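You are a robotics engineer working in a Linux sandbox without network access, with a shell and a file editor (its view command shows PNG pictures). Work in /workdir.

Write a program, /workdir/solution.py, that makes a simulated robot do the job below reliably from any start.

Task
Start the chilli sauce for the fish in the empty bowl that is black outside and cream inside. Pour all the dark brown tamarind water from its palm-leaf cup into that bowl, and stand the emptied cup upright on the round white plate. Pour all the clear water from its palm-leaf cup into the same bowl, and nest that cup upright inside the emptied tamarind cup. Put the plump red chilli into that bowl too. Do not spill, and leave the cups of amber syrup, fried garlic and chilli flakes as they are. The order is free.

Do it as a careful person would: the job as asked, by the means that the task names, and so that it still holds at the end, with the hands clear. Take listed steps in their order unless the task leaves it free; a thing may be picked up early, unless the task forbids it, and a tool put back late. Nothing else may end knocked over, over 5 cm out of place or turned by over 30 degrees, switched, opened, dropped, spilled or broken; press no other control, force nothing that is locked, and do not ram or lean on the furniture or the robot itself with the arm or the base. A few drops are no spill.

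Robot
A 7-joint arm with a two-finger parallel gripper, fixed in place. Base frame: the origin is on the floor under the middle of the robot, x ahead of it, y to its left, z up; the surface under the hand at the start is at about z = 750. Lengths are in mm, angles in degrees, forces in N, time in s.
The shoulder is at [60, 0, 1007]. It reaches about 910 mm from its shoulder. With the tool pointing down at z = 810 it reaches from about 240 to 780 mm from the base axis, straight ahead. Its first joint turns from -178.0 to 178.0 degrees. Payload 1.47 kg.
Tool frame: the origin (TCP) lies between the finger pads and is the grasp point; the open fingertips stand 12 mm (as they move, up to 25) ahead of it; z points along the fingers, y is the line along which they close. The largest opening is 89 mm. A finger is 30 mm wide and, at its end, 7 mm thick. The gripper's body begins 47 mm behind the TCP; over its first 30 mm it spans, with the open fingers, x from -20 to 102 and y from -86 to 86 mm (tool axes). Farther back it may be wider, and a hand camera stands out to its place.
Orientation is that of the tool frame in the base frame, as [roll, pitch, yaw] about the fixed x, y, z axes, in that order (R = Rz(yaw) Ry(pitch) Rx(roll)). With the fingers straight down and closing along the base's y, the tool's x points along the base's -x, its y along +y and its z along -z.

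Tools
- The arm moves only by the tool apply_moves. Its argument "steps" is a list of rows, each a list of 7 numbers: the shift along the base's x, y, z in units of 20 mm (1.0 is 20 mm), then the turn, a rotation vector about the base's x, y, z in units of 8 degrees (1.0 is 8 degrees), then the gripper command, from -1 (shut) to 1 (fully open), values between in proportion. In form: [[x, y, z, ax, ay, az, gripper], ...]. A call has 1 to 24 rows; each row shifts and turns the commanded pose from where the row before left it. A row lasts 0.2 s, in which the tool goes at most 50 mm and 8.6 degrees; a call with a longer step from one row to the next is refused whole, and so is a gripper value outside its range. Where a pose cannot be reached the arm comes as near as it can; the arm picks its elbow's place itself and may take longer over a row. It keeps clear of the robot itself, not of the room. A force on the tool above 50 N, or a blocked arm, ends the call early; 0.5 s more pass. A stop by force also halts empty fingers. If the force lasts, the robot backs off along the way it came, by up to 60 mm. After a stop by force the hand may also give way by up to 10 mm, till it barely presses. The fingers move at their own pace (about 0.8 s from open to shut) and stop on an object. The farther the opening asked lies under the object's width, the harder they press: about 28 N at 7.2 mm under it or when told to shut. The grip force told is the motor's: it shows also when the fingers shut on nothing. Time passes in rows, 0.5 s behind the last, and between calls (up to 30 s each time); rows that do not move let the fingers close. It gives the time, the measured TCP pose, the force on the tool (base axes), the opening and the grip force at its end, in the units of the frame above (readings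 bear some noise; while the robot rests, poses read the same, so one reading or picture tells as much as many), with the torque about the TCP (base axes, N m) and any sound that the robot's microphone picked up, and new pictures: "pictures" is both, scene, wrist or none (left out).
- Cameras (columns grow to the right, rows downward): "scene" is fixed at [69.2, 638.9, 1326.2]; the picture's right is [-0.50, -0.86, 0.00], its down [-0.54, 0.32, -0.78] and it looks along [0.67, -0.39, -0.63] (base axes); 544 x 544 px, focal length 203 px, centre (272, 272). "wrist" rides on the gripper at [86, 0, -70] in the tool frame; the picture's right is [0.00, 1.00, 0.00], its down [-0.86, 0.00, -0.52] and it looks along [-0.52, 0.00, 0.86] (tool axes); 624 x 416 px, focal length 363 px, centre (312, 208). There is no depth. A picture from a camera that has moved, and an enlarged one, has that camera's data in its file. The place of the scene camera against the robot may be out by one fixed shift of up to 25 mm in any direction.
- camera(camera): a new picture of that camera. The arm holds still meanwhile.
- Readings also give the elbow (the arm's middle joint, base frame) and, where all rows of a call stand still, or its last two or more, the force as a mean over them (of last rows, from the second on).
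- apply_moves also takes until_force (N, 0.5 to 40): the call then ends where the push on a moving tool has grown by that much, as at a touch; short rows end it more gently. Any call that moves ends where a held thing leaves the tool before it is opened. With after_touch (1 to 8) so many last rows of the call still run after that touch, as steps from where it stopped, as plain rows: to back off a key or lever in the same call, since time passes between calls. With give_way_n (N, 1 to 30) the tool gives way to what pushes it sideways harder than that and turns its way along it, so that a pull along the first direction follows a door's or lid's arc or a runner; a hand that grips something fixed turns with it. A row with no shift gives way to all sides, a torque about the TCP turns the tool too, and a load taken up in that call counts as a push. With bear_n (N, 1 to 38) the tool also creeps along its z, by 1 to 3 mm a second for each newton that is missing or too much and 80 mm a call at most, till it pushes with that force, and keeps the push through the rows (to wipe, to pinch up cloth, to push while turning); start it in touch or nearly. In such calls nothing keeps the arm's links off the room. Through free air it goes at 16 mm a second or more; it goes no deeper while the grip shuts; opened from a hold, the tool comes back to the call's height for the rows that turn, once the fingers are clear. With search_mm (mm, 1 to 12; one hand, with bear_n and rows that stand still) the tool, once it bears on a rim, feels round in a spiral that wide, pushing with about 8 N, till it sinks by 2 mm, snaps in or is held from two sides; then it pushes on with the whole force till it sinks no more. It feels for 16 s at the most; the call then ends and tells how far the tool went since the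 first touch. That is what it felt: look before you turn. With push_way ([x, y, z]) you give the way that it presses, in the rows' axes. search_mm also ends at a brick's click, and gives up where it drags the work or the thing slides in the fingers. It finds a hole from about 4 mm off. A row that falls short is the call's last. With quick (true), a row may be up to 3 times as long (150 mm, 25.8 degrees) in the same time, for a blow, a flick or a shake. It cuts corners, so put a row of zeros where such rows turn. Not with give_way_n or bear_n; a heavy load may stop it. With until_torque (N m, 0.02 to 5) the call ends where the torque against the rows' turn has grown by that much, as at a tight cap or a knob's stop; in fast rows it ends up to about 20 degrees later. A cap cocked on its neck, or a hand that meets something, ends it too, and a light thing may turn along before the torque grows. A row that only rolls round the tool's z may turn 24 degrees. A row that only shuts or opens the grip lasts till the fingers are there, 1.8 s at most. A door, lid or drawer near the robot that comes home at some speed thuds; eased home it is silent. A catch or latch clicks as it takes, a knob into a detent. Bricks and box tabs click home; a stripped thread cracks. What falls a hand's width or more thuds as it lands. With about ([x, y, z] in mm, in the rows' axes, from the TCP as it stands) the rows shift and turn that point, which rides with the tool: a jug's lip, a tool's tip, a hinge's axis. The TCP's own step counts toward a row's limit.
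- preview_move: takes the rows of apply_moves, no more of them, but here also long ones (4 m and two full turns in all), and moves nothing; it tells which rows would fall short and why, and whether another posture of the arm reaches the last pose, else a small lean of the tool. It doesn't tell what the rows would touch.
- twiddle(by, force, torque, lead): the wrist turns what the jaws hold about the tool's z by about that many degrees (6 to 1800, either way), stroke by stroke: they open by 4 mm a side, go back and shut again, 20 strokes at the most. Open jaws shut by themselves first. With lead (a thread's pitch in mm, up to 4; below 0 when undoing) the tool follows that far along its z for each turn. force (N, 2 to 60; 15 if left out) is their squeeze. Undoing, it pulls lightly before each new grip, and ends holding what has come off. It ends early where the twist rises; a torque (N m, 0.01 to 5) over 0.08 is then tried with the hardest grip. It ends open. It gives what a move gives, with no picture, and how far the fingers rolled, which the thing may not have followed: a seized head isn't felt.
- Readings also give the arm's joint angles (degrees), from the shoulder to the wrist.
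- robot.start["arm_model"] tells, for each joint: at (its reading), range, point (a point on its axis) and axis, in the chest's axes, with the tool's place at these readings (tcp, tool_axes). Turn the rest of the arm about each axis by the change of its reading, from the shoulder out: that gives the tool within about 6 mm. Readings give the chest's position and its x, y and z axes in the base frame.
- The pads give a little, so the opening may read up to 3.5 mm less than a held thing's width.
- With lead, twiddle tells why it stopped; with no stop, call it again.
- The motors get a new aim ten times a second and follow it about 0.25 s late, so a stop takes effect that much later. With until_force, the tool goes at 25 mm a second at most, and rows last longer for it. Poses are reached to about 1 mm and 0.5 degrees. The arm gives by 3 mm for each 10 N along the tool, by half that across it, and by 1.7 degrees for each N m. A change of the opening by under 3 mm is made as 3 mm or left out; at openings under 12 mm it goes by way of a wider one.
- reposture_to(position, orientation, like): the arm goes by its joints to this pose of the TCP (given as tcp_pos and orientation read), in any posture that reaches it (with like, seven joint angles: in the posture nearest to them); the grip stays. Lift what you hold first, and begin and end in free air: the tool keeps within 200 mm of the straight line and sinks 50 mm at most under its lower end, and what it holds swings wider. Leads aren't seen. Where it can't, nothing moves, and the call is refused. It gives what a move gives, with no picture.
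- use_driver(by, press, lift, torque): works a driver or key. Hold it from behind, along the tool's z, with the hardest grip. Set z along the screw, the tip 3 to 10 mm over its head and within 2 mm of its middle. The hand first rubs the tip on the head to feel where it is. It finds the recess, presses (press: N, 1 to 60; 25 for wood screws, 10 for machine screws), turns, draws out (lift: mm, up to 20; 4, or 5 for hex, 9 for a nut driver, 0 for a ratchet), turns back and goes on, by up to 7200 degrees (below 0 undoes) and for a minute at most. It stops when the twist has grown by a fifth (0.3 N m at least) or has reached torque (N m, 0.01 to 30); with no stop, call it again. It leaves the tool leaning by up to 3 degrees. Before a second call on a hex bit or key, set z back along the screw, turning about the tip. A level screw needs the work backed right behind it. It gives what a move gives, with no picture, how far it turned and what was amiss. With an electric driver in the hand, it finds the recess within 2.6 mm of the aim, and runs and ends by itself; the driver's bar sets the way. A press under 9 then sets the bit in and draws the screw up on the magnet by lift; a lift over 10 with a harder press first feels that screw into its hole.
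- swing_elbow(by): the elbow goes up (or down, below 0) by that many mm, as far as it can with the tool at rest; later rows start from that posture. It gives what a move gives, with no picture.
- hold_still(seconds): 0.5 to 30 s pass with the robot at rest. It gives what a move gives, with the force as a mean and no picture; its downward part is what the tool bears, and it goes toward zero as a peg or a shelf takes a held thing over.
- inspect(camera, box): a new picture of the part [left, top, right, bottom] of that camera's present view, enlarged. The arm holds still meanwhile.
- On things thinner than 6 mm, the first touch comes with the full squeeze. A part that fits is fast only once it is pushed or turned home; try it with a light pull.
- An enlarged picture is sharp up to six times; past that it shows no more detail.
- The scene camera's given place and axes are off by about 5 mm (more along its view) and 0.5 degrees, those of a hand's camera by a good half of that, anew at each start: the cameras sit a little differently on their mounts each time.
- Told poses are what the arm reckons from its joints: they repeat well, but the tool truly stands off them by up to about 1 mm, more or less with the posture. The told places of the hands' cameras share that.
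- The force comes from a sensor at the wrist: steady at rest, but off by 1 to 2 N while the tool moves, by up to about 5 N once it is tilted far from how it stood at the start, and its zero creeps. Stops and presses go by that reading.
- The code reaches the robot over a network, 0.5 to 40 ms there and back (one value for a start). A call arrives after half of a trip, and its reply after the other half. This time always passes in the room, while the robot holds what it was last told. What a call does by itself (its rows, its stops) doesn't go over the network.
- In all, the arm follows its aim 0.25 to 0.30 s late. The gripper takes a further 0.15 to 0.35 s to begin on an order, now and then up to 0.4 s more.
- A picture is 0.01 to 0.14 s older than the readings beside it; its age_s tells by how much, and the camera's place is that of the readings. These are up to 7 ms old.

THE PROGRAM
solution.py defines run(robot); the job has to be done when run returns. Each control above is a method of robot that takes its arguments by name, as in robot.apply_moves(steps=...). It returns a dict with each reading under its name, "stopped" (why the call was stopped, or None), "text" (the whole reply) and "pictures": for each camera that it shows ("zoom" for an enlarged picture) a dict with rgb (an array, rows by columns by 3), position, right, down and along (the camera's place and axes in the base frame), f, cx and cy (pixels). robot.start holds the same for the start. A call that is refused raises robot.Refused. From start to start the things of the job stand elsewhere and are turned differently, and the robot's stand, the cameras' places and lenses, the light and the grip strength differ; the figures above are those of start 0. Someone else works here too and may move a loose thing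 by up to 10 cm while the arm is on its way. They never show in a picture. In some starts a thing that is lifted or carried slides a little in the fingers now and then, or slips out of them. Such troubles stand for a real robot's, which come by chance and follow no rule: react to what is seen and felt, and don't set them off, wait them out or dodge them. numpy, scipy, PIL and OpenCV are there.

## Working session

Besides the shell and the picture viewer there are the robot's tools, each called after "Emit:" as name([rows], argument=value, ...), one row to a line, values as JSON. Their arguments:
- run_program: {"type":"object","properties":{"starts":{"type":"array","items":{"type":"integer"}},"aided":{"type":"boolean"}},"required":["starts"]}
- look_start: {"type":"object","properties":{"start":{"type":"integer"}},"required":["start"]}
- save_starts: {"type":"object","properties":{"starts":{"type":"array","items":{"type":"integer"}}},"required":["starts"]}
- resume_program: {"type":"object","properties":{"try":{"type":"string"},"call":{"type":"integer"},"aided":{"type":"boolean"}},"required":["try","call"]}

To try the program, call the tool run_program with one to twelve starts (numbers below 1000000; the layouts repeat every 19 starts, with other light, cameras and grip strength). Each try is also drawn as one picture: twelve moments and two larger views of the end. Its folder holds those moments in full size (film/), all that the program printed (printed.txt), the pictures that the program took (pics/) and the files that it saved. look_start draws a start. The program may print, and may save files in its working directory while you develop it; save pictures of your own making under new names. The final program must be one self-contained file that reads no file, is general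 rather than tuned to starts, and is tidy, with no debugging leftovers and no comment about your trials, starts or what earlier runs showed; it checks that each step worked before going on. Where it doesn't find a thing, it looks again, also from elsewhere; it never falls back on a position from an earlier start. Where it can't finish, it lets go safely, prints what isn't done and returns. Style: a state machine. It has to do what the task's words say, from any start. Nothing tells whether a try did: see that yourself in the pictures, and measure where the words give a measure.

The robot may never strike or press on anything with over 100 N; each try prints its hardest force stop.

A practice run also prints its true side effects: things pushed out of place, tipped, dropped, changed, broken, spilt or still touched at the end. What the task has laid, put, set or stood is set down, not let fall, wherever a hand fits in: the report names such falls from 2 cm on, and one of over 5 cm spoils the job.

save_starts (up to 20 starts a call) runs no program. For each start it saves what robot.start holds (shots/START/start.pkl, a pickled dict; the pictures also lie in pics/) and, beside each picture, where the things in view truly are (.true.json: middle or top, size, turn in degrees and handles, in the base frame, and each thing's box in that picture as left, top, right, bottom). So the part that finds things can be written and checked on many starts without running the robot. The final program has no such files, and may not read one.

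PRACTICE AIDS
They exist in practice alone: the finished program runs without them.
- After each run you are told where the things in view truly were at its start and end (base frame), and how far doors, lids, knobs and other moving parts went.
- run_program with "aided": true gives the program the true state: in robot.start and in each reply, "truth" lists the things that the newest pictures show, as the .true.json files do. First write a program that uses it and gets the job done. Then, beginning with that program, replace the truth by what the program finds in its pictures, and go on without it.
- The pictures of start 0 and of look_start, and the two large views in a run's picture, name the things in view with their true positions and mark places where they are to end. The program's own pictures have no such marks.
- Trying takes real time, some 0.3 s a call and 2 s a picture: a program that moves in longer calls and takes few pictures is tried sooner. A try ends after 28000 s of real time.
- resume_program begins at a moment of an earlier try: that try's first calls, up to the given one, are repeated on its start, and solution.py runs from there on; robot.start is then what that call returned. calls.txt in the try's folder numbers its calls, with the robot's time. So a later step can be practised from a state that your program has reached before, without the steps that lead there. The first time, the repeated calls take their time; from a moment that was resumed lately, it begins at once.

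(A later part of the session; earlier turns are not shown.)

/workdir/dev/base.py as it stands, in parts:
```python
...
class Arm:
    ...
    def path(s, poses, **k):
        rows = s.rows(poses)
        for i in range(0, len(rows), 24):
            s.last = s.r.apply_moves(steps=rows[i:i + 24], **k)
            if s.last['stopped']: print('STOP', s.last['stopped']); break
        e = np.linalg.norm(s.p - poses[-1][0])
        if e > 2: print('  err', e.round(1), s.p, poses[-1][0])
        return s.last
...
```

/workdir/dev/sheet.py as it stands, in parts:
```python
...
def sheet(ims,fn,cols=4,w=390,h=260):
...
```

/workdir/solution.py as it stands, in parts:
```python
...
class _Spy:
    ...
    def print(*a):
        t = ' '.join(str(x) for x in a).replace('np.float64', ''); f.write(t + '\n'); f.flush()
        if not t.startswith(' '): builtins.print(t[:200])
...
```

```bash
cd /workdir; cat src/d_job.py; cat dev/harness.py
```

```text
# ---------------------------------------------------------------- the job

CUPS = ("tamarind", "water")
CLEAR = 842.0                                   # whatever travels keeps its underside above this
SURVEY = [np.array([490.0, y, TABLE]) for y in (150.0, 470.0, -170.0)]
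POUR_TILT = 80.0
GOALS = {
    "chilli": "the chilli is not in the bowl",
    "tamarind poured": "the tamarind water is not all in the bowl",
    "tamarind placed": "the tamarind cup does not stand on the plate",
    "water poured": "the clear water is not all in the bowl",
    "water placed": "the water cup is not nested in the tamarind cup",
}


class Job:
    """The state machine. Each state is a method that checks its own work and returns the next state."""

    def __init__(self, robot):
        self.arm = Arm(robot)
        self.things = {}                        # the latest sight of each thing
        self.done = set()
        self.tries = dict.fromkeys(("chilli",) + CUPS + ("survey", "check"), 0)
        self.item = None                        # what is being handled
        self.flip = 0.0                         # 180 when the held cup's high end is at the heading

    def run(self):
        state = self.survey
        for _ in range(120):
            if state is None:
                break
            try:
                state = state()
            except Setback as setback:
                print(f"{state.__name__}: {setback}")
                state = self.recover(state, setback)
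        for goal, lack in GOALS.items():
            if goal not in self.done:
                print(f"Not done: {lack}.")

    def recover(self, state, setback):
        return None

    # ------------------------------------------------------------ states

    def survey(self):
        """Photograph the table from above, calibrate the camera on the cloth and note where things are."""
        arm = self.arm
        views = [arm.view()]
        arm.grip(OPEN)
        for place in SURVEY:
            pose = self.viewpoint(place, 520.0, 180.0, CAMERA_LEAN, CAMERA_LEAN)
            if place is SURVEY[0]:
                arm.reposture(pose)
            else:
                arm.move(pose)
            views.append(arm.look())
        arm.mount_error = measure_mount_error(views)
        seen = [thing for view in views[1:] for thing in (
            find_cups(view, WORK_AREA) + find_dishes(view, "bowl", WORK_AREA) + find_dishes(view, "plate", WORK_AREA)
            + find_chillies(view, WORK_AREA) + find_bottles(view))]
        for kind in {thing.kind for thing in seen}:
            self.things[kind] = best([thing for thing in seen if thing.kind == kind])
        return self.choose

    def choose(self):
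        """Take up the next part of the job that is still open."""
        for item in ("chilli",) + CUPS:
            if (item if item == "chilli" else f"{item} placed") not in self.done and self.tries[item] < 5:
                self.tries[item] += 1
                self.item = item
                return self.pick
        return self.check

    def pick(self):
        """Find the item, grip it from above and lift it."""
        arm, kind = self.arm, self.item
        opening = 52.0 if kind == "chilli" else OPEN
        arm.grip(opening)
        thing = self.search(kind, 230.0)
        for _ in range(4):
            grasp = self.plan_grasp(thing, opening)
            self.travel(grasp.shifted(UP * 52))
            nearer = self.spot(kind, arm.look(), thing.at)
            if nearer is None:
                raise Setback(f"the {kind} is not where it was")
            moved, thing = apart(nearer.at, thing.at), nearer
            if moved < 8:
                break
        grasp = self.plan_grasp(thing, opening, near=grasp.yaw)
        arm.move(grasp.shifted(UP * 45))
        if arm.lower(grasp) and arm.pose.at[2] > grasp.at[2] + 4:
            raise Setback("the fingers met something on the way down")
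        arm.grip(GRIP_WIDTH[kind] - 14)
        if abs(arm.opening - GRIP_WIDTH[kind]) > 6 or arm.reading["grasp_force"] < 5:
            raise Setback(f"the fingers did not close on the {kind}")
        self.flip = 0.0 if abs(wrap(thing.yaw - grasp.yaw)) < 90 else 180.0
        across = heading(grasp.yaw + 90)
        centred = thing.at + across * ((arm.pose.at - UP * 0 - thing.at) @ across)
        arm.take_up(Pose(centred, grasp.yaw))
        del self.things[kind]
        arm.move(arm.pose.at_height(CLEAR), speed=70.0)
        if kind == "chilli":
            return self.lay_chilli
        return self.pour if f"{kind} poured" not in self.done else self.set_cup

    def lay_chilli(self):
        """Lower the chilli into the bowl until it touches, and let go."""
        arm = self.arm
        bowl = self.search("bowl", 230.0)
        for _ in range(4):
            over = self.first_reachable(Pose(bowl.at + UP * (CLEAR - TABLE), arm.outward(bowl.at, twist), pitch)
                                        for pitch in (0, -6, -12) for twist in (0, 30, -30))
            self.travel(over)
            bowl, moved = self.confirm(bowl)
            if not moved:
                break
        arm.move(replace(over, at=bowl.at + UP * 45), speed=100.0)
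        arm.lower(replace(over, at=bowl.at + UP * 10), force=2.5)
        arm.let_go(42.0)
        arm.move(arm.pose.at_height(CLEAR + 60))
        self.done.add("chilli")
        return self.choose

    def pour(self):
        """Tip the cup over its end, with the lip above the middle of the bowl, until it is empty."""
        arm, kind = self.arm, self.item
        self.follow_cup(arm.look())
        bowl = self.search("bowl", 200.0)
        for _ in range(4):
            tipped = self.plan_pour(bowl)
            self.travel(tipped(0.0))
            bowl, moved = self.confirm(bowl)
            if not moved:
                break
        tipped = self.plan_pour(bowl)
        arm.move(tipped(0.0), speed=60.0)
        arm.follow(lambda share: tipped(POUR_TILT * share), speed=60.0, spin=11.0)
        arm.wait(1.5)
        self.follow_cup(arm.look())
        arm.follow(lambda share: tipped(POUR_TILT * (1 - share)), speed=120.0, spin=25.0)
        self.follow_cup(arm.look())
        self.done.add(f"{kind} poured")
        return self.set_cup

    def set_cup(self):
        """Stand the tamarind cup on the plate, or nest the water cup in it."""
        arm, kind = self.arm, self.item
        plate = self.search("plate", 270.0)
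        if kind == "tamarind":
            floor = PLATE_FLOOR
            spot = plate.at
            yaws = [arm.outward(spot, twist) for twist in (90, -90, 60, -60, 30, -30, 0)]
        else:
            floor = NEST_FLOOR
            lower = self.cup_on_plate("tamarind", PLATE_FLOOR)
            spot = lower.at
            yaws = [lower.yaw + self.flip, lower.yaw + self.flip + 180]
        seat = self.first_reachable(Pose(np.array([*spot[:2], floor]), yaw) for yaw in yaws)
        self.travel(seat.shifted(UP * (35 if kind == "tamarind" else 55)))
        self.follow_cup(arm.look())
        arm.move(seat.shifted(UP * (15 if kind == "tamarind" else 40)), speed=80.0)
        touched = arm.lower(seat.shifted(UP * -6))
        print('  set', touched, arm.pose.at[2] - floor)
        arm.let_go(OPEN - 5)
        arm.move(arm.pose.shifted(UP * 55))
        arm.grip(OPEN)
        self.search("plate", 270.0)
        self.things[kind] = self.cup_on_plate(kind, floor)
        self.done.add(f"{kind} placed")
        return self.choose

    def check(self):
        self.search("bowl", 260.0)
        return None

    # ------------------------------------------------------------ looking

    def look(self):
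        """A picture with the held thing masked out."""
        view = self.arm.look()
        if self.arm.held_width is not None:
            view.hide(self.held_points(self.arm.pose), margin=6)
        return view

    def held_points(self, pose):
        if self.item == "chilli":
            local = np.array([(x, y, 9.0) for x in (-55, 55) for y in (-22, 22)])
        else:
            rim = SHAPES[self.item].rim[::3] @ turn(self.flip).T
            local = np.vstack([rim, rim * (0.45, 0.55, 0.0)])
        return local @ pose.axes.T + pose.at

    def spot(self, kind, view, near):
        self.view = view
        thing = best(find(view, kind, WORK_AREA if near is None else around(near, 130.0)))
        if thing:
            self.things[kind] = thing
        return thing

    def search(self, kind, distance):
        """Look closely at a thing; if it is not there, look from higher up and then over the whole table."""
        for _ in range(3):
            if kind in self.things:
                place = self.things[kind].at
                self.look_from(place + UP * 30, distance)
                thing = self.spot(kind, self.look(), place)
                if thing and apart(thing.at, place) < 45:
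                    return thing
                if thing:
                    continue
            last = [self.things.pop(kind).at] if kind in self.things else []
            for place in last + SURVEY:
                self.look_from(place, 400.0)
                if self.spot(kind, self.look(), None):
                    break
            else:
                break
        raise Setback(f"the {kind} cannot be found")

    def confirm(self, dish):
        """The dish as it is seen from here or, if it has gone, found anew; and whether it has moved."""
        view = self.look()
        again = fit_vessel(view, view.paleness(), dish.kind, TABLE, (*dish.at[:2], 0.0))
        print('  confirm', again, apart(again.at, dish.at))
        if again.support > 0.7 and again.seen > 0.12 and apart(again.at, dish.at) < 6:
            return dish, False
        return self.search(dish.kind, 250.0), True

    def cup_on_plate(self, kind, floor):
        cups = find_bare_cups(self.view, kind, floor, around(self.things["plate"].at, 70.0))
        print('  on plate', cups)
        if not cups:
            raise Setback(f"the {kind} cup is not on the plate")
        return best(cups)

    def follow_cup(self, view):
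        pose = self.arm.pose
        rim = SHAPES[self.item].rim @ turn(self.flip).T
        grip = self.arm.hold.shift

        def rim_at(moved):
            return ((rim - grip) @ turn(0.0, moved[3]).T + grip + moved[:3]) @ pose.axes.T + pose.at
        print('  held', fit_held_cup(view, self.item, rim_at))

    # ------------------------------------------------------------ planning

    def clearance(self, pose, opening=None, but=()):
        """The least gap between the hand in this pose and the things on the table."""
        points = self.arm.hand(pose, opening)
        gaps = [np.inf]
        for kind, thing in self.things.items():
            if kind in OBSTACLES and kind not in but:
                radius, top = OBSTACLES[kind]
                aside = np.linalg.norm(points[:, :2] - thing.at[:2], axis=1) - radius
                gaps.append(np.maximum(aside, points[:, 2] - top - (thing.at[2] - TABLE)).min())
        return float(min(gaps))

    def first_reachable(self, poses, gap=12.0):
        for pose in poses:
            if self.arm.reaches(pose) and self.clearance(pose, but=("plate", "bowl") + CUPS) > gap:
                return pose
        raise Setback("the place is out of reach")

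    def viewpoint(self, place, distance, yaw, pitch, off_axis):
        """The pose that has the place in view, off_axis degrees from the fingers' direction."""
        pose = Pose(np.zeros(3), yaw, pitch)
        tcp, tool_axes = self.arm.hold.tool(pose)
        ray = turn(0.0, -off_axis) @ UP
        return replace(pose, at=place - tool_axes @ (CAMERA + distance * ray) - tcp)

    def look_from(self, place, distance):
        """Bring the camera about this far from the place; a cup with something in it stays level."""
        arm = self.arm
        holding = arm.held_width is not None
        level = holding and self.item in CUPS and f"{self.item} poured" not in self.done
        lean = float(np.interp(apart(place, arm.joints.shoulder), [330, 520], [0, 25]))
        pitches = [0.0] if level else [lean, lean + 12, lean - 12]
        now = float(np.clip(arm.twist(arm.pose), -90, 90)) if holding else 0.0
        poses = (self.viewpoint(place, distance + further, arm.outward(place, twist), pitch, 15.0 if holding else 25.0)
                 for further in (0, 50, -50, -100) for pitch in pitches for twist in (now, 0, 45, -45, 90, -90))
        self.travel(self.first_reachable((pose for pose in poses if self.underside(pose) > CLEAR - 12), gap=35.0))

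    def underside(self, pose):
        points = self.arm.hand(pose)
        if self.arm.held_width is not None:
            points = np.vstack([points, self.held_points(pose)])
        return float(points[:, 2].min())

    def travel(self, goal):
        """Go to the goal above everything low and round the bottle."""
        arm = self.arm
        speed = 110.0 if arm.held_width is not None else 220.0

        def raised(pose):
            return pose.shifted(UP * max(0.0, CLEAR - 12 - self.underside(pose)))

        if apart(arm.pose.at, goal.at) < 15 and abs(wrap(arm.pose.yaw - goal.yaw)) < 15:
            arm.move(goal, speed)
            return
        if raised(arm.pose).at[2] > arm.pose.at[2] + 3:
            arm.move(raised(arm.pose), speed)
        start, end = arm.pose, raised(goal)

        def room(tuck):
            return min(self.clearance(arm.between(start, end, share, tuck), but=set(OBSTACLES) - {"bottle"})
                       for share in np.linspace(0.1, 0.9, 9))

        arm.move(end, speed, tuck=max((0.0, 60.0, 130.0), key=lambda tuck: min(room(tuck), 40.0)))
        if end.at[2] > goal.at[2] + 0.5:
            arm.move(goal, speed)

    def plan_grasp(self, thing, opening, near=None):
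        """The grip across the thing that leans least, keeps clear of its neighbours and can be lifted."""
        arm = self.arm
        at = thing.at + UP * GRIP_HEIGHT[thing.kind]
        leans = sorted(((pitch, roll) for pitch in range(-12, 13, 3) for roll in range(-6, 7, 3)),
                       key=lambda lean: abs(lean[0]) + 3 * abs(lean[1]))
        options = []
        for yaw in (thing.yaw, thing.yaw + 180.0):
            if near is not None and abs(wrap(yaw - near)) > 90:
                continue
            for pitch, roll in leans:
                pose = Pose(at, yaw, pitch, roll)
                if abs(arm.twist(pose)) < 160 and arm.reaches(pose) and arm.reaches(pose.shifted(UP * (CLEAR - TABLE))):
                    room = self.clearance(pose, opening, but=(thing.kind,))
                    cost = abs(pitch) + 3 * abs(roll) + abs(arm.twist(pose)) / 20 + 3 * max(0.0, 12 - room)
                    options.append((cost, pose))
                    break
        if not options:
            raise Setback(f"the {thing.kind} is out of reach")
        return min(options, key=lambda option: option[0])[1]

    def plan_pour(self, bowl):
        """The held cup's pose for each tilt, facing a way in which the arm can tip it fully."""
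        arm = self.arm
        rim = SHAPES[self.item].rim @ turn(self.flip).T
        lip = rim[np.argmax(rim[:, 0])]

        def facing(yaw):
            def tipped(tilt):
                height = np.interp(tilt, [0, 35, 80], [CLEAR - 8 + lip[2], 835, 828])
                return Pose(bowl.at + UP * (height - TABLE) - turn(yaw, tilt) @ lip, yaw, tilt)
            return tipped

        side = 1.0 if arm.twist(arm.pose) > -20 else -1.0
        for twist in (90, 105, 75, 120, 60, -90, -105, -75, -120, -60):
            tipped = facing(arm.outward(bowl.at, side * twist))
            poses = [tipped(tilt) for tilt in (0, 30, 60, POUR_TILT + 10)]
            if all(arm.reaches(pose) and self.clearance(pose, but=("bowl",)) > 15 for pose in poses):
                return tipped
        raise Setback("the arm cannot tip the cup over the bowl")


def run(robot):
    Job(robot).run()


# ---- development harness
import pickle as _pk
class _Spy:
    def __init__(s, robot):
        s._r = robot; s.Refused = robot.Refused; s.start = robot.start; s.log = []; s.n = 0; s.job = None
    def __getattr__(s, name):
        f = getattr(s._r, name)
        def g(**k):
            r = f(**k); s.n += 1
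            j = s.job
            s.log.append(dict(n=s.n, name=name, reply={a: b for a, b in r.items() if a != 'pictures'}, item=j.item, flip=j.flip, hold=(j.arm.hold.shift, j.arm.hold.axes), held=j.arm.held_width, err=j.arm.mount_error, state=s.state))
            if r.get('stopped') and 'as much as was asked' not in r['stopped']: print('  #', s.n, 'STOPPED', r['stopped'][:150])
            for line in r['text'].split('\n'):
                if 'sound' in line or 'out of reach' in line: print('  #', s.n, line[:200])
            return r
        return g
def run(robot):
    np.set_printoptions(suppress=True, precision=1, linewidth=170)
    import builtins, traceback, sys
    f = open('log.txt', 'w')
    global print
    def print(*a):
        t = ' '.join(str(x) for x in a).replace('np.float64', ''); f.write(t + '\n'); f.flush()
        if not t.startswith(' '): builtins.print(t[:200])
    spy = _Spy(robot); job = Job(spy); spy.job = job; spy.state = ''
    for name in ('survey', 'choose', 'pick', 'lay_chilli', 'pour', 'set_cup', 'check', 'put_aside', 'retire', 'stand', 'nest', 'inspect_plate', 'inspect_bowl'):
        if hasattr(job, name):
            def mk(fn, name):
                def w():
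                    spy.state = name; print(' >', name, job.item, 'call', spy.n, 't', job.arm.reading['clock'], 'J', job.arm.reading['joint angles'])
                    return fn()
                w.__name__ = name
                return w
            setattr(job, name, mk(getattr(job, name), name))
    try: job.run()
    finally: _pk.dump(spy.log, open('log.pkl', 'wb'))
```

```bash
cd /workdir; ls runs/006_start12 runs/006_start12/film runs/006_start0 runs/006_start0/pics | head -120; cat runs/006_start12/log.txt | cut -c1-220; tail -30 runs/006_start12/calls.txt | cut -c1-200
```

```text
runs/006_start0:
calls.txt
film
film.png
log.pkl
log.txt
pics
printed.txt
solution.py

runs/006_start0/pics:
000_scene.json
000_scene.png
000_wrist.json
000_wrist.png
003_wrist.json
003_wrist.png
006_wrist.json
006_wrist.png
008_wrist.json
008_wrist.png
012_wrist.json
012_wrist.png
016_wrist.json
016_wrist.png
024_wrist.json
024_wrist.png
026_wrist.json
026_wrist.png
035_wrist.json
035_wrist.png
038_wrist.json
038_wrist.png
045_wrist.json
045_wrist.png
047_wrist.json
047_wrist.png
050_wrist.json
050_wrist.png
052_wrist.json
052_wrist.png
054_wrist.json
054_wrist.png
057_wrist.json
057_wrist.png
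059_wrist.json
059_wrist.png
061_wrist.json
061_wrist.png
064_wrist.json
064_wrist.png
066_wrist.json
066_wrist.png
073_wrist.json
073_wrist.png
076_wrist.json
076_wrist.png
078_wrist.json
078_wrist.png
083_wrist.json
083_wrist.png
092_wrist.json
092_wrist.png
095_wrist.json
095_wrist.png
099_wrist.json
099_wrist.png

runs/006_start12:
calls.txt
film
film.png
log.pkl
log.txt
pics
printed.txt
solution.py

runs/006_start12/film:
00_0s.png
01_17s.png
02_37s.png
03_49s.png
04_61s.png
05_84s.png
06_102s.png
07_123s.png
08_138s.png
09_158s.png
10_188s.png
11_199s.png
 > survey None call 0 t 0.0 J [56.3, -28.4, 0.1, 123.6, 0.0, 84.8, -123.7]
 > choose None call 7 t 12.2 J [21.6, -39.8, -35.6, 122.7, -17.1, 60.7, -8.8]
 > pick chilli call 7 t 12.2 J [21.6, -39.8, -35.6, 122.7, -17.1, 60.7, -8.8]
 > lay_chilli chilli call 17 t 32.4 J [10.1, 13.8, -46.2, 122.0, 13.4, 49.2, 6.5]
  confirm Thing(kind='bowl', at=array([474.4, 121.6, 750. ]), yaw=(0.0599856138261714), support=0.9945106545005238, seen=0.6888888888888889) 1.2113594731399255
 > choose chilli call 25 t 47.0 J [43.0, -2.1, -26.5, 130.3, -0.9, 51.9, 0.4]
 > pick tamarind call 25 t 47.0 J [43.0, -2.1, -26.5, 130.3, -0.9, 51.9, 0.4]
 > pour tamarind call 35 t 64.8 J [30.0, 57.6, -2.8, 45.9, 7.3, 72.3, -49.3]
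  held (array([-0.8, -0. ,  0.5,  0.9]), 0.8949002809322689, 0.3194444444444444)
  confirm Thing(kind='bowl', at=array([473.3, 121.8, 750. ]), yaw=(0.0), support=0.0, seen=0.0) 0.0
  confirm Thing(kind='bowl', at=array([474.2, 122. , 750. ]), yaw=(0.0), support=0.0, seen=0.0) 0.0
  confirm Thing(kind='bowl', at=array([473.7, 122. , 750. ]), yaw=(0.0), support=0.0, seen=0.0) 0.0
  confirm Thing(kind='bowl', at=array([473.8, 122. , 750. ]), yaw=(0.0), support=0.0, seen=0.0) 0.0
  held (array([-1.5, -0.1,  1.8,  1.1]), 0.943399826586258, 0.3194444444444444)
  held (array([-1.2,  0.1,  1.7,  0.9]), 0.9582700584106243, 0.3194444444444444)
 > set_cup tamarind call 61 t 108.9 J [29.7, 1.1, -8.9, 133.7, 9.5, 45.0, -92.4]
  held (array([-0.7, -0.5,  1.8,  0.7]), 0.9625063357305529, 0.3333333333333333)
  set True -0.39542654871411287
  on plate [Thing(kind='tamarind', at=array([467.2, 420.5, 756.5]), yaw=(-44.232041180286444), support=0.9671596457154867, seen=1.0)]
 > choose tamarind call 73 t 127.3 J [57.7, -0.5, -11.9, 129.9, -0.7, 25.8, 0.2]
 > pick water call 73 t 127.3 J [57.7, -0.5, -11.9, 129.9, -0.7, 25.8, 0.2]
 > pour water call 83 t 145.7 J [42.1, 46.5, -34.6, 71.1, 25.9, 69.6, 71.7]
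  held (array([ 5.7,  0.2, -7.3, -8.6]), 0.9492650978345757, 0.375)
  confirm Thing(kind='bowl', at=array([473.7, 123.4, 750. ]), yaw=(-10.719626542796135), support=0.9985625212934204, seen=0.3) 0.995137505624122
  held (array([  4.5,  -0.2,   0.4, -16. ]), 0.9807009501013508, 0.2638888888888889)
  held (array([-2.4,  0.3,  0.1, -2.1]), 0.8827408830805102, 0.3333333333333333)
 > set_cup water call 95 t 169.2 J [63.7, 1.0, -53.6, 133.3, 1.5, 45.6, 82.4]
  on plate [Thing(kind='tamarind', at=array([466.9, 420.7, 756.5]), yaw=(-44.5094940853852), support=0.960814878069088, seen=1.0)]
  held (array([  9. ,  -0.1,  -9.4, -10.7]), 0.8584030875631947, 0.3888888888888889)
  set True 6.6967444470461714
  on plate [Thing(kind='water', at=array([447.1, 478.5, 762.5]), yaw=(-153.54418772671818), support=0.7184814051131994, seen=1.0), Thing(kind='water', at=array([448.5, 480.3, 762.5]), yaw=(30.643211432146046), support=0.
 > choose water call 108 t 195.8 J [53.0, -0.5, -7.1, 129.9, -0.1, 25.7, 0.3]
 > check water call 108 t 195.8 J [53.0, -0.5, -7.1, 129.9, -0.1, 25.7, 0.3]
81 141.2 s apply_moves
82 143.1 s apply_moves
83 145.7 s apply_moves
84 145.7 s camera
85 149.2 s apply_moves
86 149.2 s camera
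87 151.2 s apply_moves
88 151.2 s camera
89 152.6 s apply_moves
90 157.6 s apply_moves
91 162.6 s apply_moves
92 164.6 s hold_still
93 164.6 s camera
94 169.2 s apply_moves
95 169.2 s camera
96 174.4 s apply_moves
97 174.5 s camera
98 178.4 s apply_moves
99 181.9 s apply_moves
100 183.3 s apply_moves
101 183.3 s camera
102 184.7 s apply_moves
103 187.9 s apply_moves
104 189.2 s apply_moves
105 190.8 s apply_moves
106 192.0 s apply_moves
107 195.8 s apply_moves
108 195.8 s camera
109 198.7 s apply_moves
110 198.7 s camera
```

View /workdir/runs/006_start12/film/10_188s.png

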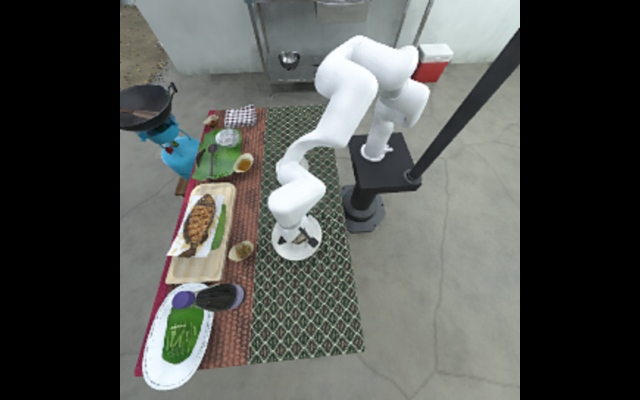

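```bash
cd /workdir; cat dev/lg.py dev/sheet.py; python3 dev/lg.py runs/006_start12 100 108 | cut -c1-260
cat src/a_head.py src/b_see.py src/c_arm.py > solution.py; cat >> solution.py <<'E'
def run(robot):
    np.set_printoptions(suppress=True, precision=1, linewidth=170)
    def show(r):
        print(r['tcp_pos'], r['width'], r['contact_force'], [(t['name'][:14], np.round(t.get('middle', t.get('top')),0).tolist()) for t in r.get('truth', []) if 'cup' in t['name'] and abs(t.get('middle', t.get('top'))[1]-420)<70 and t.get('middle', t.get('top'))[0]<540])
    g = lambda w: 2*w/89-1
    show(robot.apply_moves(steps=[[0,0,0,0,0,0,g(45)]], pictures='both'))
    show(robot.apply_moves(steps=[[0,0,0,0,0,0,g(84)]], pictures='both'))
    for i in range(4):
        show(robot.apply_moves(steps=[[0,0,0.35,0,0,0,g(84)]]*2, pictures='both'))
    show(robot.apply_moves(steps=[[0,0,0,0,0,0,1]], pictures='both'))
E
python3 - <<'E'
import pickle
L=pickle.load(open('/workdir/runs/006_start12/log.pkl','rb'))
for l in L:
    if l['n']==101: print(l['reply']['truth'])
E
```

```text
import pickle,sys,numpy as np
L=pickle.load(open(sys.argv[1]+'/log.pkl','rb')); a,b=int(sys.argv[2]),int(sys.argv[3])
for e in L:
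    if a<=e['n']<=b:
        r=e['reply']; tr=''
        if len(sys.argv)>4: tr=[(t['name'][:5],t['centre'],t['yaw'],t['tilt']) for t in r.get('truth',[]) if any(k in t['name'] for k in sys.argv[4:])] if e['name']=='camera' else ''
        print(e['n'],e['state'],e['name'][:6],r.get('clock'),r.get('tcp_pos'),r.get('orientation'),r.get('width'),r.get('grasp_force'),r.get('contact_force'),(r['stopped'] or '')[:20],tr)
import sys,pickle,cv2,numpy as np,glob
def sheet(ims,fn,cols=4,w=390,h=260):
    o=[]
    for i,im in enumerate(ims):
        lab=str(i)
        if isinstance(im,tuple): lab,im=im
        s=min(w/im.shape[1],h/im.shape[0]); im=cv2.resize(im,None,fx=s,fy=s,interpolation=cv2.INTER_AREA)
        c=np.zeros((h,w,3),np.uint8); c[:im.shape[0],:im.shape[1]]=im[:h,:w]; cv2.putText(c,lab,(3,18),0,.55,(0,255,255),2); o.append(c)
    while len(o)%cols: o.append(o[0]*0)
    cv2.imwrite(fn,np.vstack([np.hstack(o[i:i+cols]) for i in range(0,len(o),cols)]))
if __name__=='__main__':
    fs=sorted(glob.glob(sys.argv[1]+'/pics/*.png')); a=int(sys.argv[2]); b=int(sys.argv[3])
    fs=[f for f in fs if a<=int(f.split('/')[-1].split('_')[0])<=b and (len(sys.argv)<5 or sys.argv[4] in f.split('/')[-1])]
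    sheet([(f.split('/')[-1][:-4],cv2.imread(f)) for f in fs],'/tmp/a.png')
100 set_cup apply_ 183.3 [466.5, 420.4, 854.9] [-179.6, 0.3, 135.7] 58.8 28.3 [-0.1, 0.4, 0.1]  
101 set_cup camera None None None None None None  
102 set_cup apply_ 184.7 [465.9, 421.8, 840.1] [-179.7, -0.4, 135.7] 58.8 27.8 [0.2, 0.4, 0.1]  
103 set_cup apply_ 187.9 [466.2, 421.9, 806.5] [-179.8, -0.4, 135.2] 58.8 28.0 [-0.1, 0.2, 0.5] stopped in row 13: t 
104 set_cup apply_ 189.2 [466.1, 421.9, 806.5] [-179.8, -0.4, 135.2] 83.6 0.1 [-0.2, 0.2, 0.1]  
105 set_cup apply_ 190.8 [466.4, 421.4, 861.1] [-179.8, -0.4, 135.2] 83.6 0.1 [0.0, 0.3, 0.0]  
106 set_cup apply_ 192.0 [466.2, 421.4, 861.0] [-179.9, -0.4, 135.2] 88.4 0.2 [-0.1, 0.3, 0.2]  
107 set_cup apply_ 195.8 [433.4, 385.4, 950.6] [-179.9, -24.9, 45.6] 88.4 0.0 [-0.2, 0.3, 0.0]  
108 set_cup camera None None None None None None  
[{'name': 'tamarind cup', 'centre': [468.0, 421.0, 778.0], 'size': [104.0, 64.0, 44.0], 'yaw': -44.0, 'tilt': 0, 'foot_top_z': [756.0, 800.0]}, {'name': 'cereal bowl', 'centre': [474.0, 123.0, 784.0], 'size': [150.0, 148.0, 68.0], 'yaw': 169.0, 'tilt': 0, 'foot_top_z': [750.0, 818.0]}, {'name': 'side plate', 'centre': [467.0, 421.0, 760.0], 'size': [200.0, 197.0, 20.0], 'yaw': -146.0, 'tilt': 0, 'foot_top_z': [750.0, 770.0]}, {'name': 'water cup', 'centre': [468.0, 419.0, 842.0], 'size': [96.0, 59.0, 48.0], 'yaw': -44.0, 'tilt': 0, 'foot_top_z': [817.0, 866.0]}, {'name': 'plump red chilli', 'centre': [471.0, 121.0, 772.0], 'size': [98.0, 33.0, 19.0], 'yaw': -164.0, 'tilt': 24, 'foot_top_z': [751.0, 792.0]}, {'name': 'garlic cup', 'centre': [676.0, 470.0, 770.0], 'size': [96.0, 59.0, 41.0], 'yaw': 28.0, 'tilt': 0, 'foot_top_z': [750.0, 791.0]}, {'name': 'fish sauce bottle', 'centre': [687.0, 621.0, 895.0], 'size':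 [74.0, 74.0, 291.0], 'yaw': -90.0, 'tilt': 0, 'foot_top_z': [750.0, 1041.0]}, {'name': 'cap', 'centre': [687.0, 621.0, 1034.0], 'size': [34.0, 34.0, 20.0], 'yaw': -90.0, 'tilt': 0, 'foot_top_z': [1024.0, 1044.0]}, {'name': 'small banana leaf', 'centre': [822.0, 355.0, 771.0], 'corners': [[878.0, 265.0, 770.0], [888.0, 441.0, 770.0], [765.0, 447.0, 775.0], [764.0, 270.0, 774.0]], 'top_z': 777.0, 'own_corners': [[765.0, 447.0, 775.0], [764.0, 270.0, 774.0], [878.0, 265.0, 770.0], [888.0, 441.0, 770.0]], 'lies_open': 1.0}, {'name': 'chopping board', 'centre': [840.0, 356.0, 760.0], 'size': [420.0, 196.0, 20.0], 'yaw': -91.0, 'tilt': 0, 'foot_top_z': [750.0, 770.0]}, {'name': 'crispy fried fish', 'centre': [863.0, 350.0, 788.0], 'size': [270.0, 116.0, 36.0], 'yaw': -95.0, 'tilt': 1, 'foot_top_z': [767.0, 809.0]}, {'name': 'kitchen paper', 'centre': [862.0, 345.0, 773.0], 'corners': [[947.0, 466.0, 789.0], [800.0, 480.0, 781.0], [777.0, 223.0, 785.0], [925.0, 209.0, 774.0]], 'top_z': 789.0, 'own_corners': [[800.0, 480.0, 781.0], [777.0, 223.0, 785.0], [925.0, 209.0, 774.0], [947.0, 466.0, 789.0]], 'lies_open': 1.0}, {'name': 'palm syrup cup', 'centre': [712.0, 54.0, 770.0], 'size': [122.0, 76.0, 41.0], 'yaw': -110.0, 'tilt': 0, 'foot_top_z': [750.0, 791.0]}]
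```

```bash
cd /workdir; python3 - <<'E'
s=open('solution.py').read()
i=s.index("        print(r['tcp_pos']"); j=s.index("\n",i)
s=s[:i]+"        print(r['tcp_pos'], r['width'], r['contact_force'], [(t['name'][:3], t['centre'], t['yaw'], t['tilt']) for t in r.get('truth', []) if t['name'] in ('tamarind cup','water cup')])"+s[j:]
open('solution.py','w').write(s)
E
```

```text
(no output)
```

Emit:
resume_program(try="006_start12", call=103, aided=true)

```text
start 12: the program ran to its end; ended at 195 s after 7 calls; force stops 0; side effects: tamarind cup tipped; red chilli broken; picture: runs/007_start12/film.png
truly, at the start (base frame, mm): tamarind cup middle [683.0, 362.0, 772.0], turned -104.0 degrees; cereal bowl middle [475.0, 123.0, 784.0], turned 169.0 degrees; side plate middle [467.0, 421.0, 760.0], turned -146.0 degrees; water cup middle [675.0, 228.0, 774.0], turned 116.0 degrees; plump red chilli middle [455.0, -258.0, 759.0], turned 130.0 degrees
truly, at the end (base frame, mm): tamarind cup middle [452.0, 439.0, 788.0], turned -59.0 degrees; cereal bowl middle [474.0, 123.0, 784.0], turned 169.0 degrees; side plate middle [467.0, 421.0, 760.0], turned -146.0 degrees; water cup middle [441.0, 480.0, 789.0], turned -36.0 degrees; garlic cup middle [676.0, 470.0, 770.0], turned 28.0 degrees; fish sauce bottle middle [687.0, 621.0, 895.0], turned -90.0 degrees; cap middle [687.0, 621.0, 1034.0], turned -90.0 degrees; small banana leaf middle [822.0, 355.0, 771.0], its own corners [[765.0, 447.0, 775.0], [764.0, 270.0, 774.0], [878.0, 265.0, 770.0], [888.0, 441.0, 770.0]], 100% lying open; chopping board middle [840.0, 356.0, 760.0], turned -91.0 degrees; crispy fried fish middle [863.0, 350.0, 788.0], turned -95.0 degrees; kitchen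 paper middle [862.0, 345.0, 773.0], its own corners [[800.0, 480.0, 781.0], [777.0, 223.0, 785.0], [925.0, 209.0, 774.0], [947.0, 466.0, 789.0]], 100% lying open
[466.4, 422.1, 806.6] 58.8 [0.0, 0.4, 0.3] [('tam', [468.0, 421.0, 778.0], -44.0, 0), ('wat', [468.0, 421.0, 793.0], -45.0, 0)]
[466.4, 422.1, 806.6] 83.6 [-0.1, 0.3, 0.1] [('tam', [452.0, 439.0, 788.0], -58.0, 56), ('wat', [440.0, 480.0, 789.0], -36.0, 11)]
[466.0, 421.6, 820.3] 83.6 [0.0, 0.5, 0.2] [('tam', [452.0, 439.0, 788.0], -59.0, 56), ('wat', [441.0, 480.0, 789.0], -36.0, 11)]
[466.4, 421.5, 834.5] 83.6 [-0.4, 0.2, 0.0] [('tam', [452.0, 439.0, 788.0], -59.0, 56), ('wat', [441.0, 480.0, 789.0], -36.0, 11)]
[466.1, 421.6, 848.8] 83.6 [-0.2, 0.3, 0.0] [('tam', [452.0, 439.0, 788.0], -59.0, 56), ('wat', [441.0, 480.0, 789.0], -36.0, 11)]
[465.9, 421.4, 862.1] 83.6 [0.0, 0.1, 0.2] [('tam', [452.0, 439.0, 788.0], -59.0, 56), ('wat', [441.0, 480.0, 789.0], -36.0, 11)]
[466.0, 421.4, 862.2] 88.4 [-0.1, 0.1, 0.1] [('tam', [452.0, 439.0, 788.0], -59.0, 56), ('wat', [441.0, 480.0, 789.0], -36.0, 11)]
```

```bash
cd /workdir; ls runs/007_start12/pics runs/007_start12/film; python3 dev/sheet.py runs/007_start12 100 200 wrist; python3 - <<'E'
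import cv2,glob,numpy as np
fs=sorted(glob.glob('/workdir/runs/007_start12/pics/*wrist.png'))
print(fs[-8:])
ims=[cv2.imread(f) for f in fs[-7:-5]]
cv2.imwrite('/tmp/a.png',np.hstack(ims))
E
```

```text
runs/007_start12/film:
00_0s.png
01_23s.png
02_44s.png
03_61s.png
04_84s.png
05_109s.png
06_123s.png
07_146s.png
08_178s.png
09_190s.png
10_193s.png
11_195s.png

runs/007_start12/pics:
129_scene.json
129_scene.png
129_wrist.json
129_wrist.png
130_scene.json
130_scene.png
130_wrist.json
130_wrist.png
131_scene.json
131_scene.png
131_wrist.json
131_wrist.png
132_scene.json
132_scene.png
132_wrist.json
132_wrist.png
133_scene.json
133_scene.png
133_wrist.json
133_wrist.png
134_scene.json
134_scene.png
134_wrist.json
134_wrist.png
135_scene.json
135_scene.png
135_wrist.json
135_wrist.png
['/workdir/runs/007_start12/pics/129_wrist.png', '/workdir/runs/007_start12/pics/130_wrist.png', '/workdir/runs/007_start12/pics/131_wrist.png', '/workdir/runs/007_start12/pics/132_wrist.png', '/workdir/runs/007_start12/pics/133_wrist.png', '/workdir/runs/007_start12/pics/134_wrist.png', '/workdir/runs/007_start12/pics/135_wrist.png']
```

View /tmp/a.png

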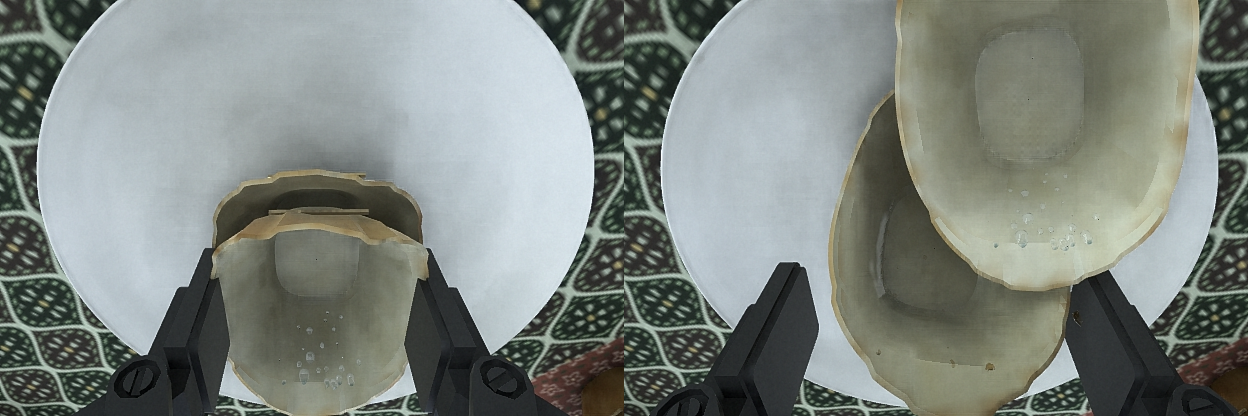

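```bash
cd /workdir; python3 - <<'E'
s=open('solution.py').read()
i=s.index("    show(robot.apply_moves(steps=[[0,0,0,0,0,0,g(45)]]")
s=s[:i]+"""    for w in (56,60,63,66,69,72,76,80,84):
        show(robot.apply_moves(steps=[[0,0,0,0,0,0,g(w)]], pictures='wrist'))
"""
open('solution.py','w').write(s)
E
```

```text
(no output)
```

Emit:
resume_program(try="006_start12", call=103, aided=true)

```text
start 12: the program ran to its end; ended at 199 s after 9 calls; force stops 0; side effects: red chilli broken; picture: runs/008_start12/film.png
truly, at the start (base frame, mm): tamarind cup middle [683.0, 362.0, 772.0], turned -104.0 degrees; cereal bowl middle [475.0, 123.0, 784.0], turned 169.0 degrees; side plate middle [467.0, 421.0, 760.0], turned -146.0 degrees; water cup middle [675.0, 228.0, 774.0], turned 116.0 degrees; plump red chilli middle [455.0, -258.0, 759.0], turned 130.0 degrees
truly, at the end (base frame, mm): tamarind cup middle [468.0, 419.0, 778.0], turned -46.0 degrees; cereal bowl middle [474.0, 123.0, 784.0], turned 169.0 degrees; side plate middle [467.0, 421.0, 760.0], turned -146.0 degrees; water cup middle [469.0, 419.0, 789.0], turned -38.0 degrees; garlic cup middle [676.0, 470.0, 770.0], turned 28.0 degrees; fish sauce bottle middle [687.0, 621.0, 895.0], turned -90.0 degrees; small banana leaf middle [822.0, 355.0, 771.0], its own corners [[765.0, 447.0, 775.0], [764.0, 270.0, 774.0], [878.0, 265.0, 770.0], [888.0, 441.0, 770.0]], 100% lying open; cap middle [687.0, 621.0, 1034.0], turned -90.0 degrees; chopping board middle [840.0, 356.0, 760.0], turned -91.0 degrees; crispy fried fish middle [863.0, 350.0, 788.0], turned -95.0 degrees; kitchen paper middle [862.0, 345.0, 773.0], its own corners [[800.0, 480.0, 781.0], [777.0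, 223.0, 785.0], [925.0, 209.0, 774.0], [947.0, 466.0, 789.0]], 100% lying open; palm syrup cup middle [712.0, 54.0, 770.0], turned -110.0 degrees; spring onion piece middle [809.0, 708.0, 759.0], turned -71.0 degrees
[466.4, 422.0, 806.5] 58.8 [0.0, 0.2, 0.1] [('tam', [468.0, 421.0, 778.0], -44.0, 0), ('wat', [468.0, 421.0, 793.0], -45.0, 0)]
[466.5, 422.0, 806.5] 59.5 [-0.2, 0.2, 0.2] [('tam', [468.0, 419.0, 778.0], -46.0, 0), ('wat', [469.0, 419.0, 789.0], -38.0, 12)]
[466.5, 422.0, 806.6] 62.8 [-0.1, 0.2, 0.0] [('tam', [468.0, 419.0, 778.0], -46.0, 0), ('wat', [469.0, 419.0, 789.0], -38.0, 12)]
[466.5, 422.0, 806.6] 65.7 [-0.1, 0.3, 0.1] [('tam', [468.0, 419.0, 778.0], -46.0, 0), ('wat', [469.0, 419.0, 789.0], -38.0, 12)]
[466.5, 422.0, 806.5] 68.8 [-0.1, 0.3, 0.1] [('tam', [468.0, 419.0, 778.0], -46.0, 0), ('wat', [469.0, 419.0, 789.0], -38.0, 12)]
[466.5, 422.0, 806.5] 71.6 [0.1, 0.4, 0.1] [('tam', [468.0, 419.0, 778.0], -46.0, 0), ('wat', [469.0, 419.0, 789.0], -38.0, 12)]
[466.5, 422.0, 806.6] 75.7 [0.0, 0.3, 0.1] [('tam', [468.0, 419.0, 778.0], -46.0, 0), ('wat', [469.0, 419.0, 789.0], -38.0, 12)]
[466.5, 422.0, 806.5] 79.6 [0.0, 0.2, 0.2] [('tam', [468.0, 419.0, 778.0], -46.0, 0), ('wat', [469.0, 419.0, 789.0], -38.0, 12)]
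[466.5, 422.0, 806.6] 83.6 [0.0, 0.4, 0.1] [('tam', [468.0, 419.0, 778.0], -46.0, 0), ('wat', [469.0, 419.0, 789.0], -38.0, 12)]
```

```bash
cd /workdir; python3 dev/lg.py runs/006_start12 12 24 | cut -c1-200; python3 dev/lg.py runs/006_start0 12 24 | cut -c1-200; cat runs/006_start12/printed.txt | head -20 | cut -c1-300
```

```text
12 pick apply_ 23.0 [456.0, -269.2, 829.2] [179.9, 0.1, -53.7] 52.0 0.1 [0.1, 0.0, 0.2]  
13 pick camera None None None None None None  
14 pick apply_ 24.4 [459.7, -271.9, 822.6] [-179.9, -0.2, -50.8] 52.0 0.0 [-0.4, 0.2, 0.2]  
15 pick apply_ 28.0 [460.2, -272.4, 777.2] [-179.9, -0.2, -50.7] 52.0 0.0 [-0.2, 0.0, 0.3]  
16 pick apply_ 29.9 [460.1, -272.5, 778.2] [-179.8, 0.0, -50.7] 17.2 28.5 [-0.2, -0.2, 0.1]  
17 pick apply_ 32.4 [459.6, -272.4, 869.4] [-179.8, 0.0, -50.7] 16.8 28.2 [-0.4, 0.1, -0.1]  
18 lay_chilli apply_ 37.4 [414.5, 121.6, 922.3] [-179.7, -13.3, -0.4] 16.8 28.1 [-0.2, 0.2, 0.2]  
19 lay_chilli camera None None None None None None  
20 lay_chilli apply_ 39.5 [476.0, 122.5, 870.2] [-179.9, -0.2, 16.6] 16.4 28.1 [-0.1, 0.0, -0.2]  
21 lay_chilli camera None None None None None None  
22 lay_chilli apply_ 41.3 [476.5, 122.3, 822.9] [-179.9, -0.2, 16.6] 16.4 27.2 [-0.3, 0.1, 0.3]  
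23 lay_chilli apply_ 43.8 [476.6, 121.7, 798.6] [-179.7, 0.4, 16.6] 16.4 27.7 [0.2, 0.0, 0.4] stopped in row 10: t 
24 lay_chilli apply_ 45.2 [476.8, 122.8, 798.2] [-179.7, 0.3, 16.6] 42.0 0.0 [-0.2, -0.1, 0.1]  
12 pick apply_ 23.8 [567.8, -193.3, 829.3] [-179.8, 0.3, 23.4] 51.9 0.0 [0.1, -0.3, 0.4]  
13 pick camera None None None None None None  
14 pick apply_ 25.2 [571.0, -191.9, 822.0] [180.0, -0.1, 29.3] 51.9 0.0 [-0.2, 0.2, -0.1]  
15 pick apply_ 28.6 [570.7, -191.3, 777.4] [-179.9, -0.1, 29.8] 51.9 0.0 [0.3, -0.2, 0.3]  
16 pick apply_ 29.9 [570.6, -191.4, 777.5] [-179.9, -0.1, 29.8] 18.9 27.6 [0.1, -0.1, 0.4]  
17 pick apply_ 32.5 [570.9, -191.2, 869.4] [-179.9, -0.1, 29.8] 18.3 28.2 [0.2, 0.0, 0.1]  
18 lay_chilli apply_ 37.3 [324.9, 99.7, 932.2] [180.0, -0.2, 75.2] 18.3 28.1 [0.1, 0.4, 0.1]  
19 lay_chilli camera None None None None None None  
20 lay_chilli apply_ 39.9 [330.9, 124.3, 869.2] [-179.9, 0.0, 24.9] 18.3 28.0 [0.3, -0.2, 0.2]  
21 lay_chilli camera None None None None None None  
22 lay_chilli apply_ 41.8 [330.7, 124.4, 822.7] [-179.9, 0.0, 25.0] 18.0 27.4 [0.4, -0.2, 0.1]  
23 lay_chilli apply_ 44.1 [331.1, 124.5, 800.8] [-179.9, 0.0, 25.0] 18.0 27.6 [0.1, -0.1, 0.1] stopped in row 9: th 
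24 lay_chilli apply_ 45.5 [331.2, 124.5, 800.8] [-179.9, 0.0, 25.0] 41.7 0.0 [0.1, -0.1, 0.2]  
```

```bash
cd /workdir; python3 - <<'E'
s=open('solution.py').read()
i=s.index("def run(robot):")
s=s[:i]+"""def run(robot):
    g = lambda w: 2*w/89-1
    def show(r, w): print(w, r['clock'], r['tcp_pos'], r['width'], r['grasp_force'], r['contact_force'])
    for w in (30,27,24,21,18):
        show(robot.apply_moves(steps=[[0,0,0,0,0,0,g(w)]]), w)
    show(robot.apply_moves(steps=[[0,0,0.5,0,0,0,g(w)]]*6), w)
    show(robot.hold_still(seconds=15), w)
    r=robot.camera(camera='wrist'); print([t for t in r['truth'] if 'chilli' in t['name']])
"""
open('solution.py','w').write(s)
E
```

```text
(no output)
```

Emit:
resume_program(try="006_start12", call=15, aided=true)

```text
start 12: the program ran to its end; ended at 51 s after 8 calls; force stops 0; side effects: red chilli is still touched; picture: runs/009_start12/film.png
truly, at the start (base frame, mm): tamarind cup middle [683.0, 362.0, 772.0], turned -104.0 degrees; cereal bowl middle [475.0, 123.0, 784.0], turned 169.0 degrees; side plate middle [467.0, 421.0, 760.0], turned -146.0 degrees; water cup middle [675.0, 228.0, 774.0], turned 116.0 degrees; plump red chilli middle [455.0, -258.0, 759.0], turned 130.0 degrees
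truly, at the end (base frame, mm): tamarind cup middle [683.0, 362.0, 772.0], turned -104.0 degrees; cereal bowl middle [475.0, 123.0, 784.0], turned 169.0 degrees; side plate middle [467.0, 421.0, 760.0], turned -146.0 degrees; water cup middle [675.0, 228.0, 774.0], turned 116.0 degrees; plump red chilli middle [455.0, -259.0, 820.0], turned 129.0 degrees; checked towel middle [771.0, -299.0, 762.0], its own corners [[685.0, -237.0, 753.0], [682.0, -249.0, 759.0], [676.0, -253.0, 764.0], [695.0, -236.0, 769.0]], 28% lying open; sugar bowl middle [803.0, -104.0, 778.0], turned -97.0 degrees; palm syrup cup middle [712.0, 54.0, 770.0], turned -110.0 degrees
30 29.1 [459.9, -271.7, 777.4] 30.0 0.0 [0.0, 0.0, 0.1]
27 30.4 [459.9, -271.7, 777.4] 26.8 0.0 [0.0, 0.1, 0.1]
24 31.7 [459.9, -271.7, 777.4] 24.1 0.0 [-0.2, -0.1, 0.2]
21 33.0 [459.9, -271.7, 777.5] 21.2 0.6 [-0.2, 0.0, 0.2]
18 34.2 [459.9, -271.7, 777.5] 20.4 6.9 [-0.1, -0.2, 0.2]
18 35.9 [459.5, -272.0, 837.6] 20.4 6.8 [-0.2, 0.1, 0.3]
18 51.5 [459.3, -272.3, 837.5] 20.4 6.8 [-0.4, 0.1, 0.2]
[{'name': 'plump red chilli', 'centre': [455.0, -259.0, 820.0], 'size': [98.0, 33.0, 19.0], 'yaw': 129.0, 'tilt': 0, 'foot_top_z': [810.0, 829.0]}]
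```

```bash
cd /workdir; cat dev/ev2.py; python3 - <<'E'
import sys; sys.path.insert(0,'dev')
from sheet import sheet
import cv2
R='runs/006_start0/pics/'; S='runs/006_start12/pics/'
import glob
print([f[-13:-10] for f in sorted(glob.glob(S+'*wrist.png'))])
sheet([(n,cv2.imread(R+n+'_wrist.png')) for n in ('095','099','047','073','076','078','083','092')],'/tmp/a.png')
E
```

```text
__name__='x'
exec(open('dev/ev1.py').read())
import json
def loadpic(base):
    d=json.load(open(base+'.json')); d['rgb']=cv2.imread(base+'.png')[:,:,::-1]; return d
def toolpose(pic):
    r,d,a=[np.array(pic[k]) for k in ('right','down','along')]
    s,c=0.5185,0.855
    R=np.stack([-c*d-s*a,r,-s*d+c*a],1); return np.array(pic['position'])-R@CAMERA,R
for fn in sorted(glob.glob('runs/005_*/views.pkl')):
    T,o=pickle.load(open(fn,'rb'))
    p0=loadpic(fn[:-9]+'pics/000_wrist')
    vs=[mk(p0,*toolpose(p0))]+[mk(pic,p,R) for tag,pic,p,R,_ in o[:3]]
    t0=time.time(); err=measure_mount_error(vs); t=time.time()-t0
    e2=measure_mount_error(vs+[mk(pic,p,R) for tag,pic,p,R,_ in o[3:]])
    print(fn[5:17],err,e2,round(t,1),[len(matching_spots(vs[0],v)[0]) for v in vs[1:]])
    for E in (np.zeros(6),err):
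      out=[]
      for tag,pic,p,R,_ in o[3:]:
        if tag in KN and tag!='garlic cup':
            v=mk(pic,p,R,89,E); c=T[tag]['centre']
            th=fit_vessel(v,v.paleness(),KN[tag],TABLE,(c[0],c[1],T[tag]['yaw'])); out.append(f'{(th.at-c)[:2].round(1)} {th.support:.2f}')
      print('      ',*out)
['000', '003', '006', '008', '012', '016', '024', '026', '035', '039', '045', '048', '050', '052', '055', '057', '059', '062', '064', '066', '073', '076', '078', '082', '090', '094', '097', '104', '106', '108', '114', '117', '119', '124', '132', '135']
```

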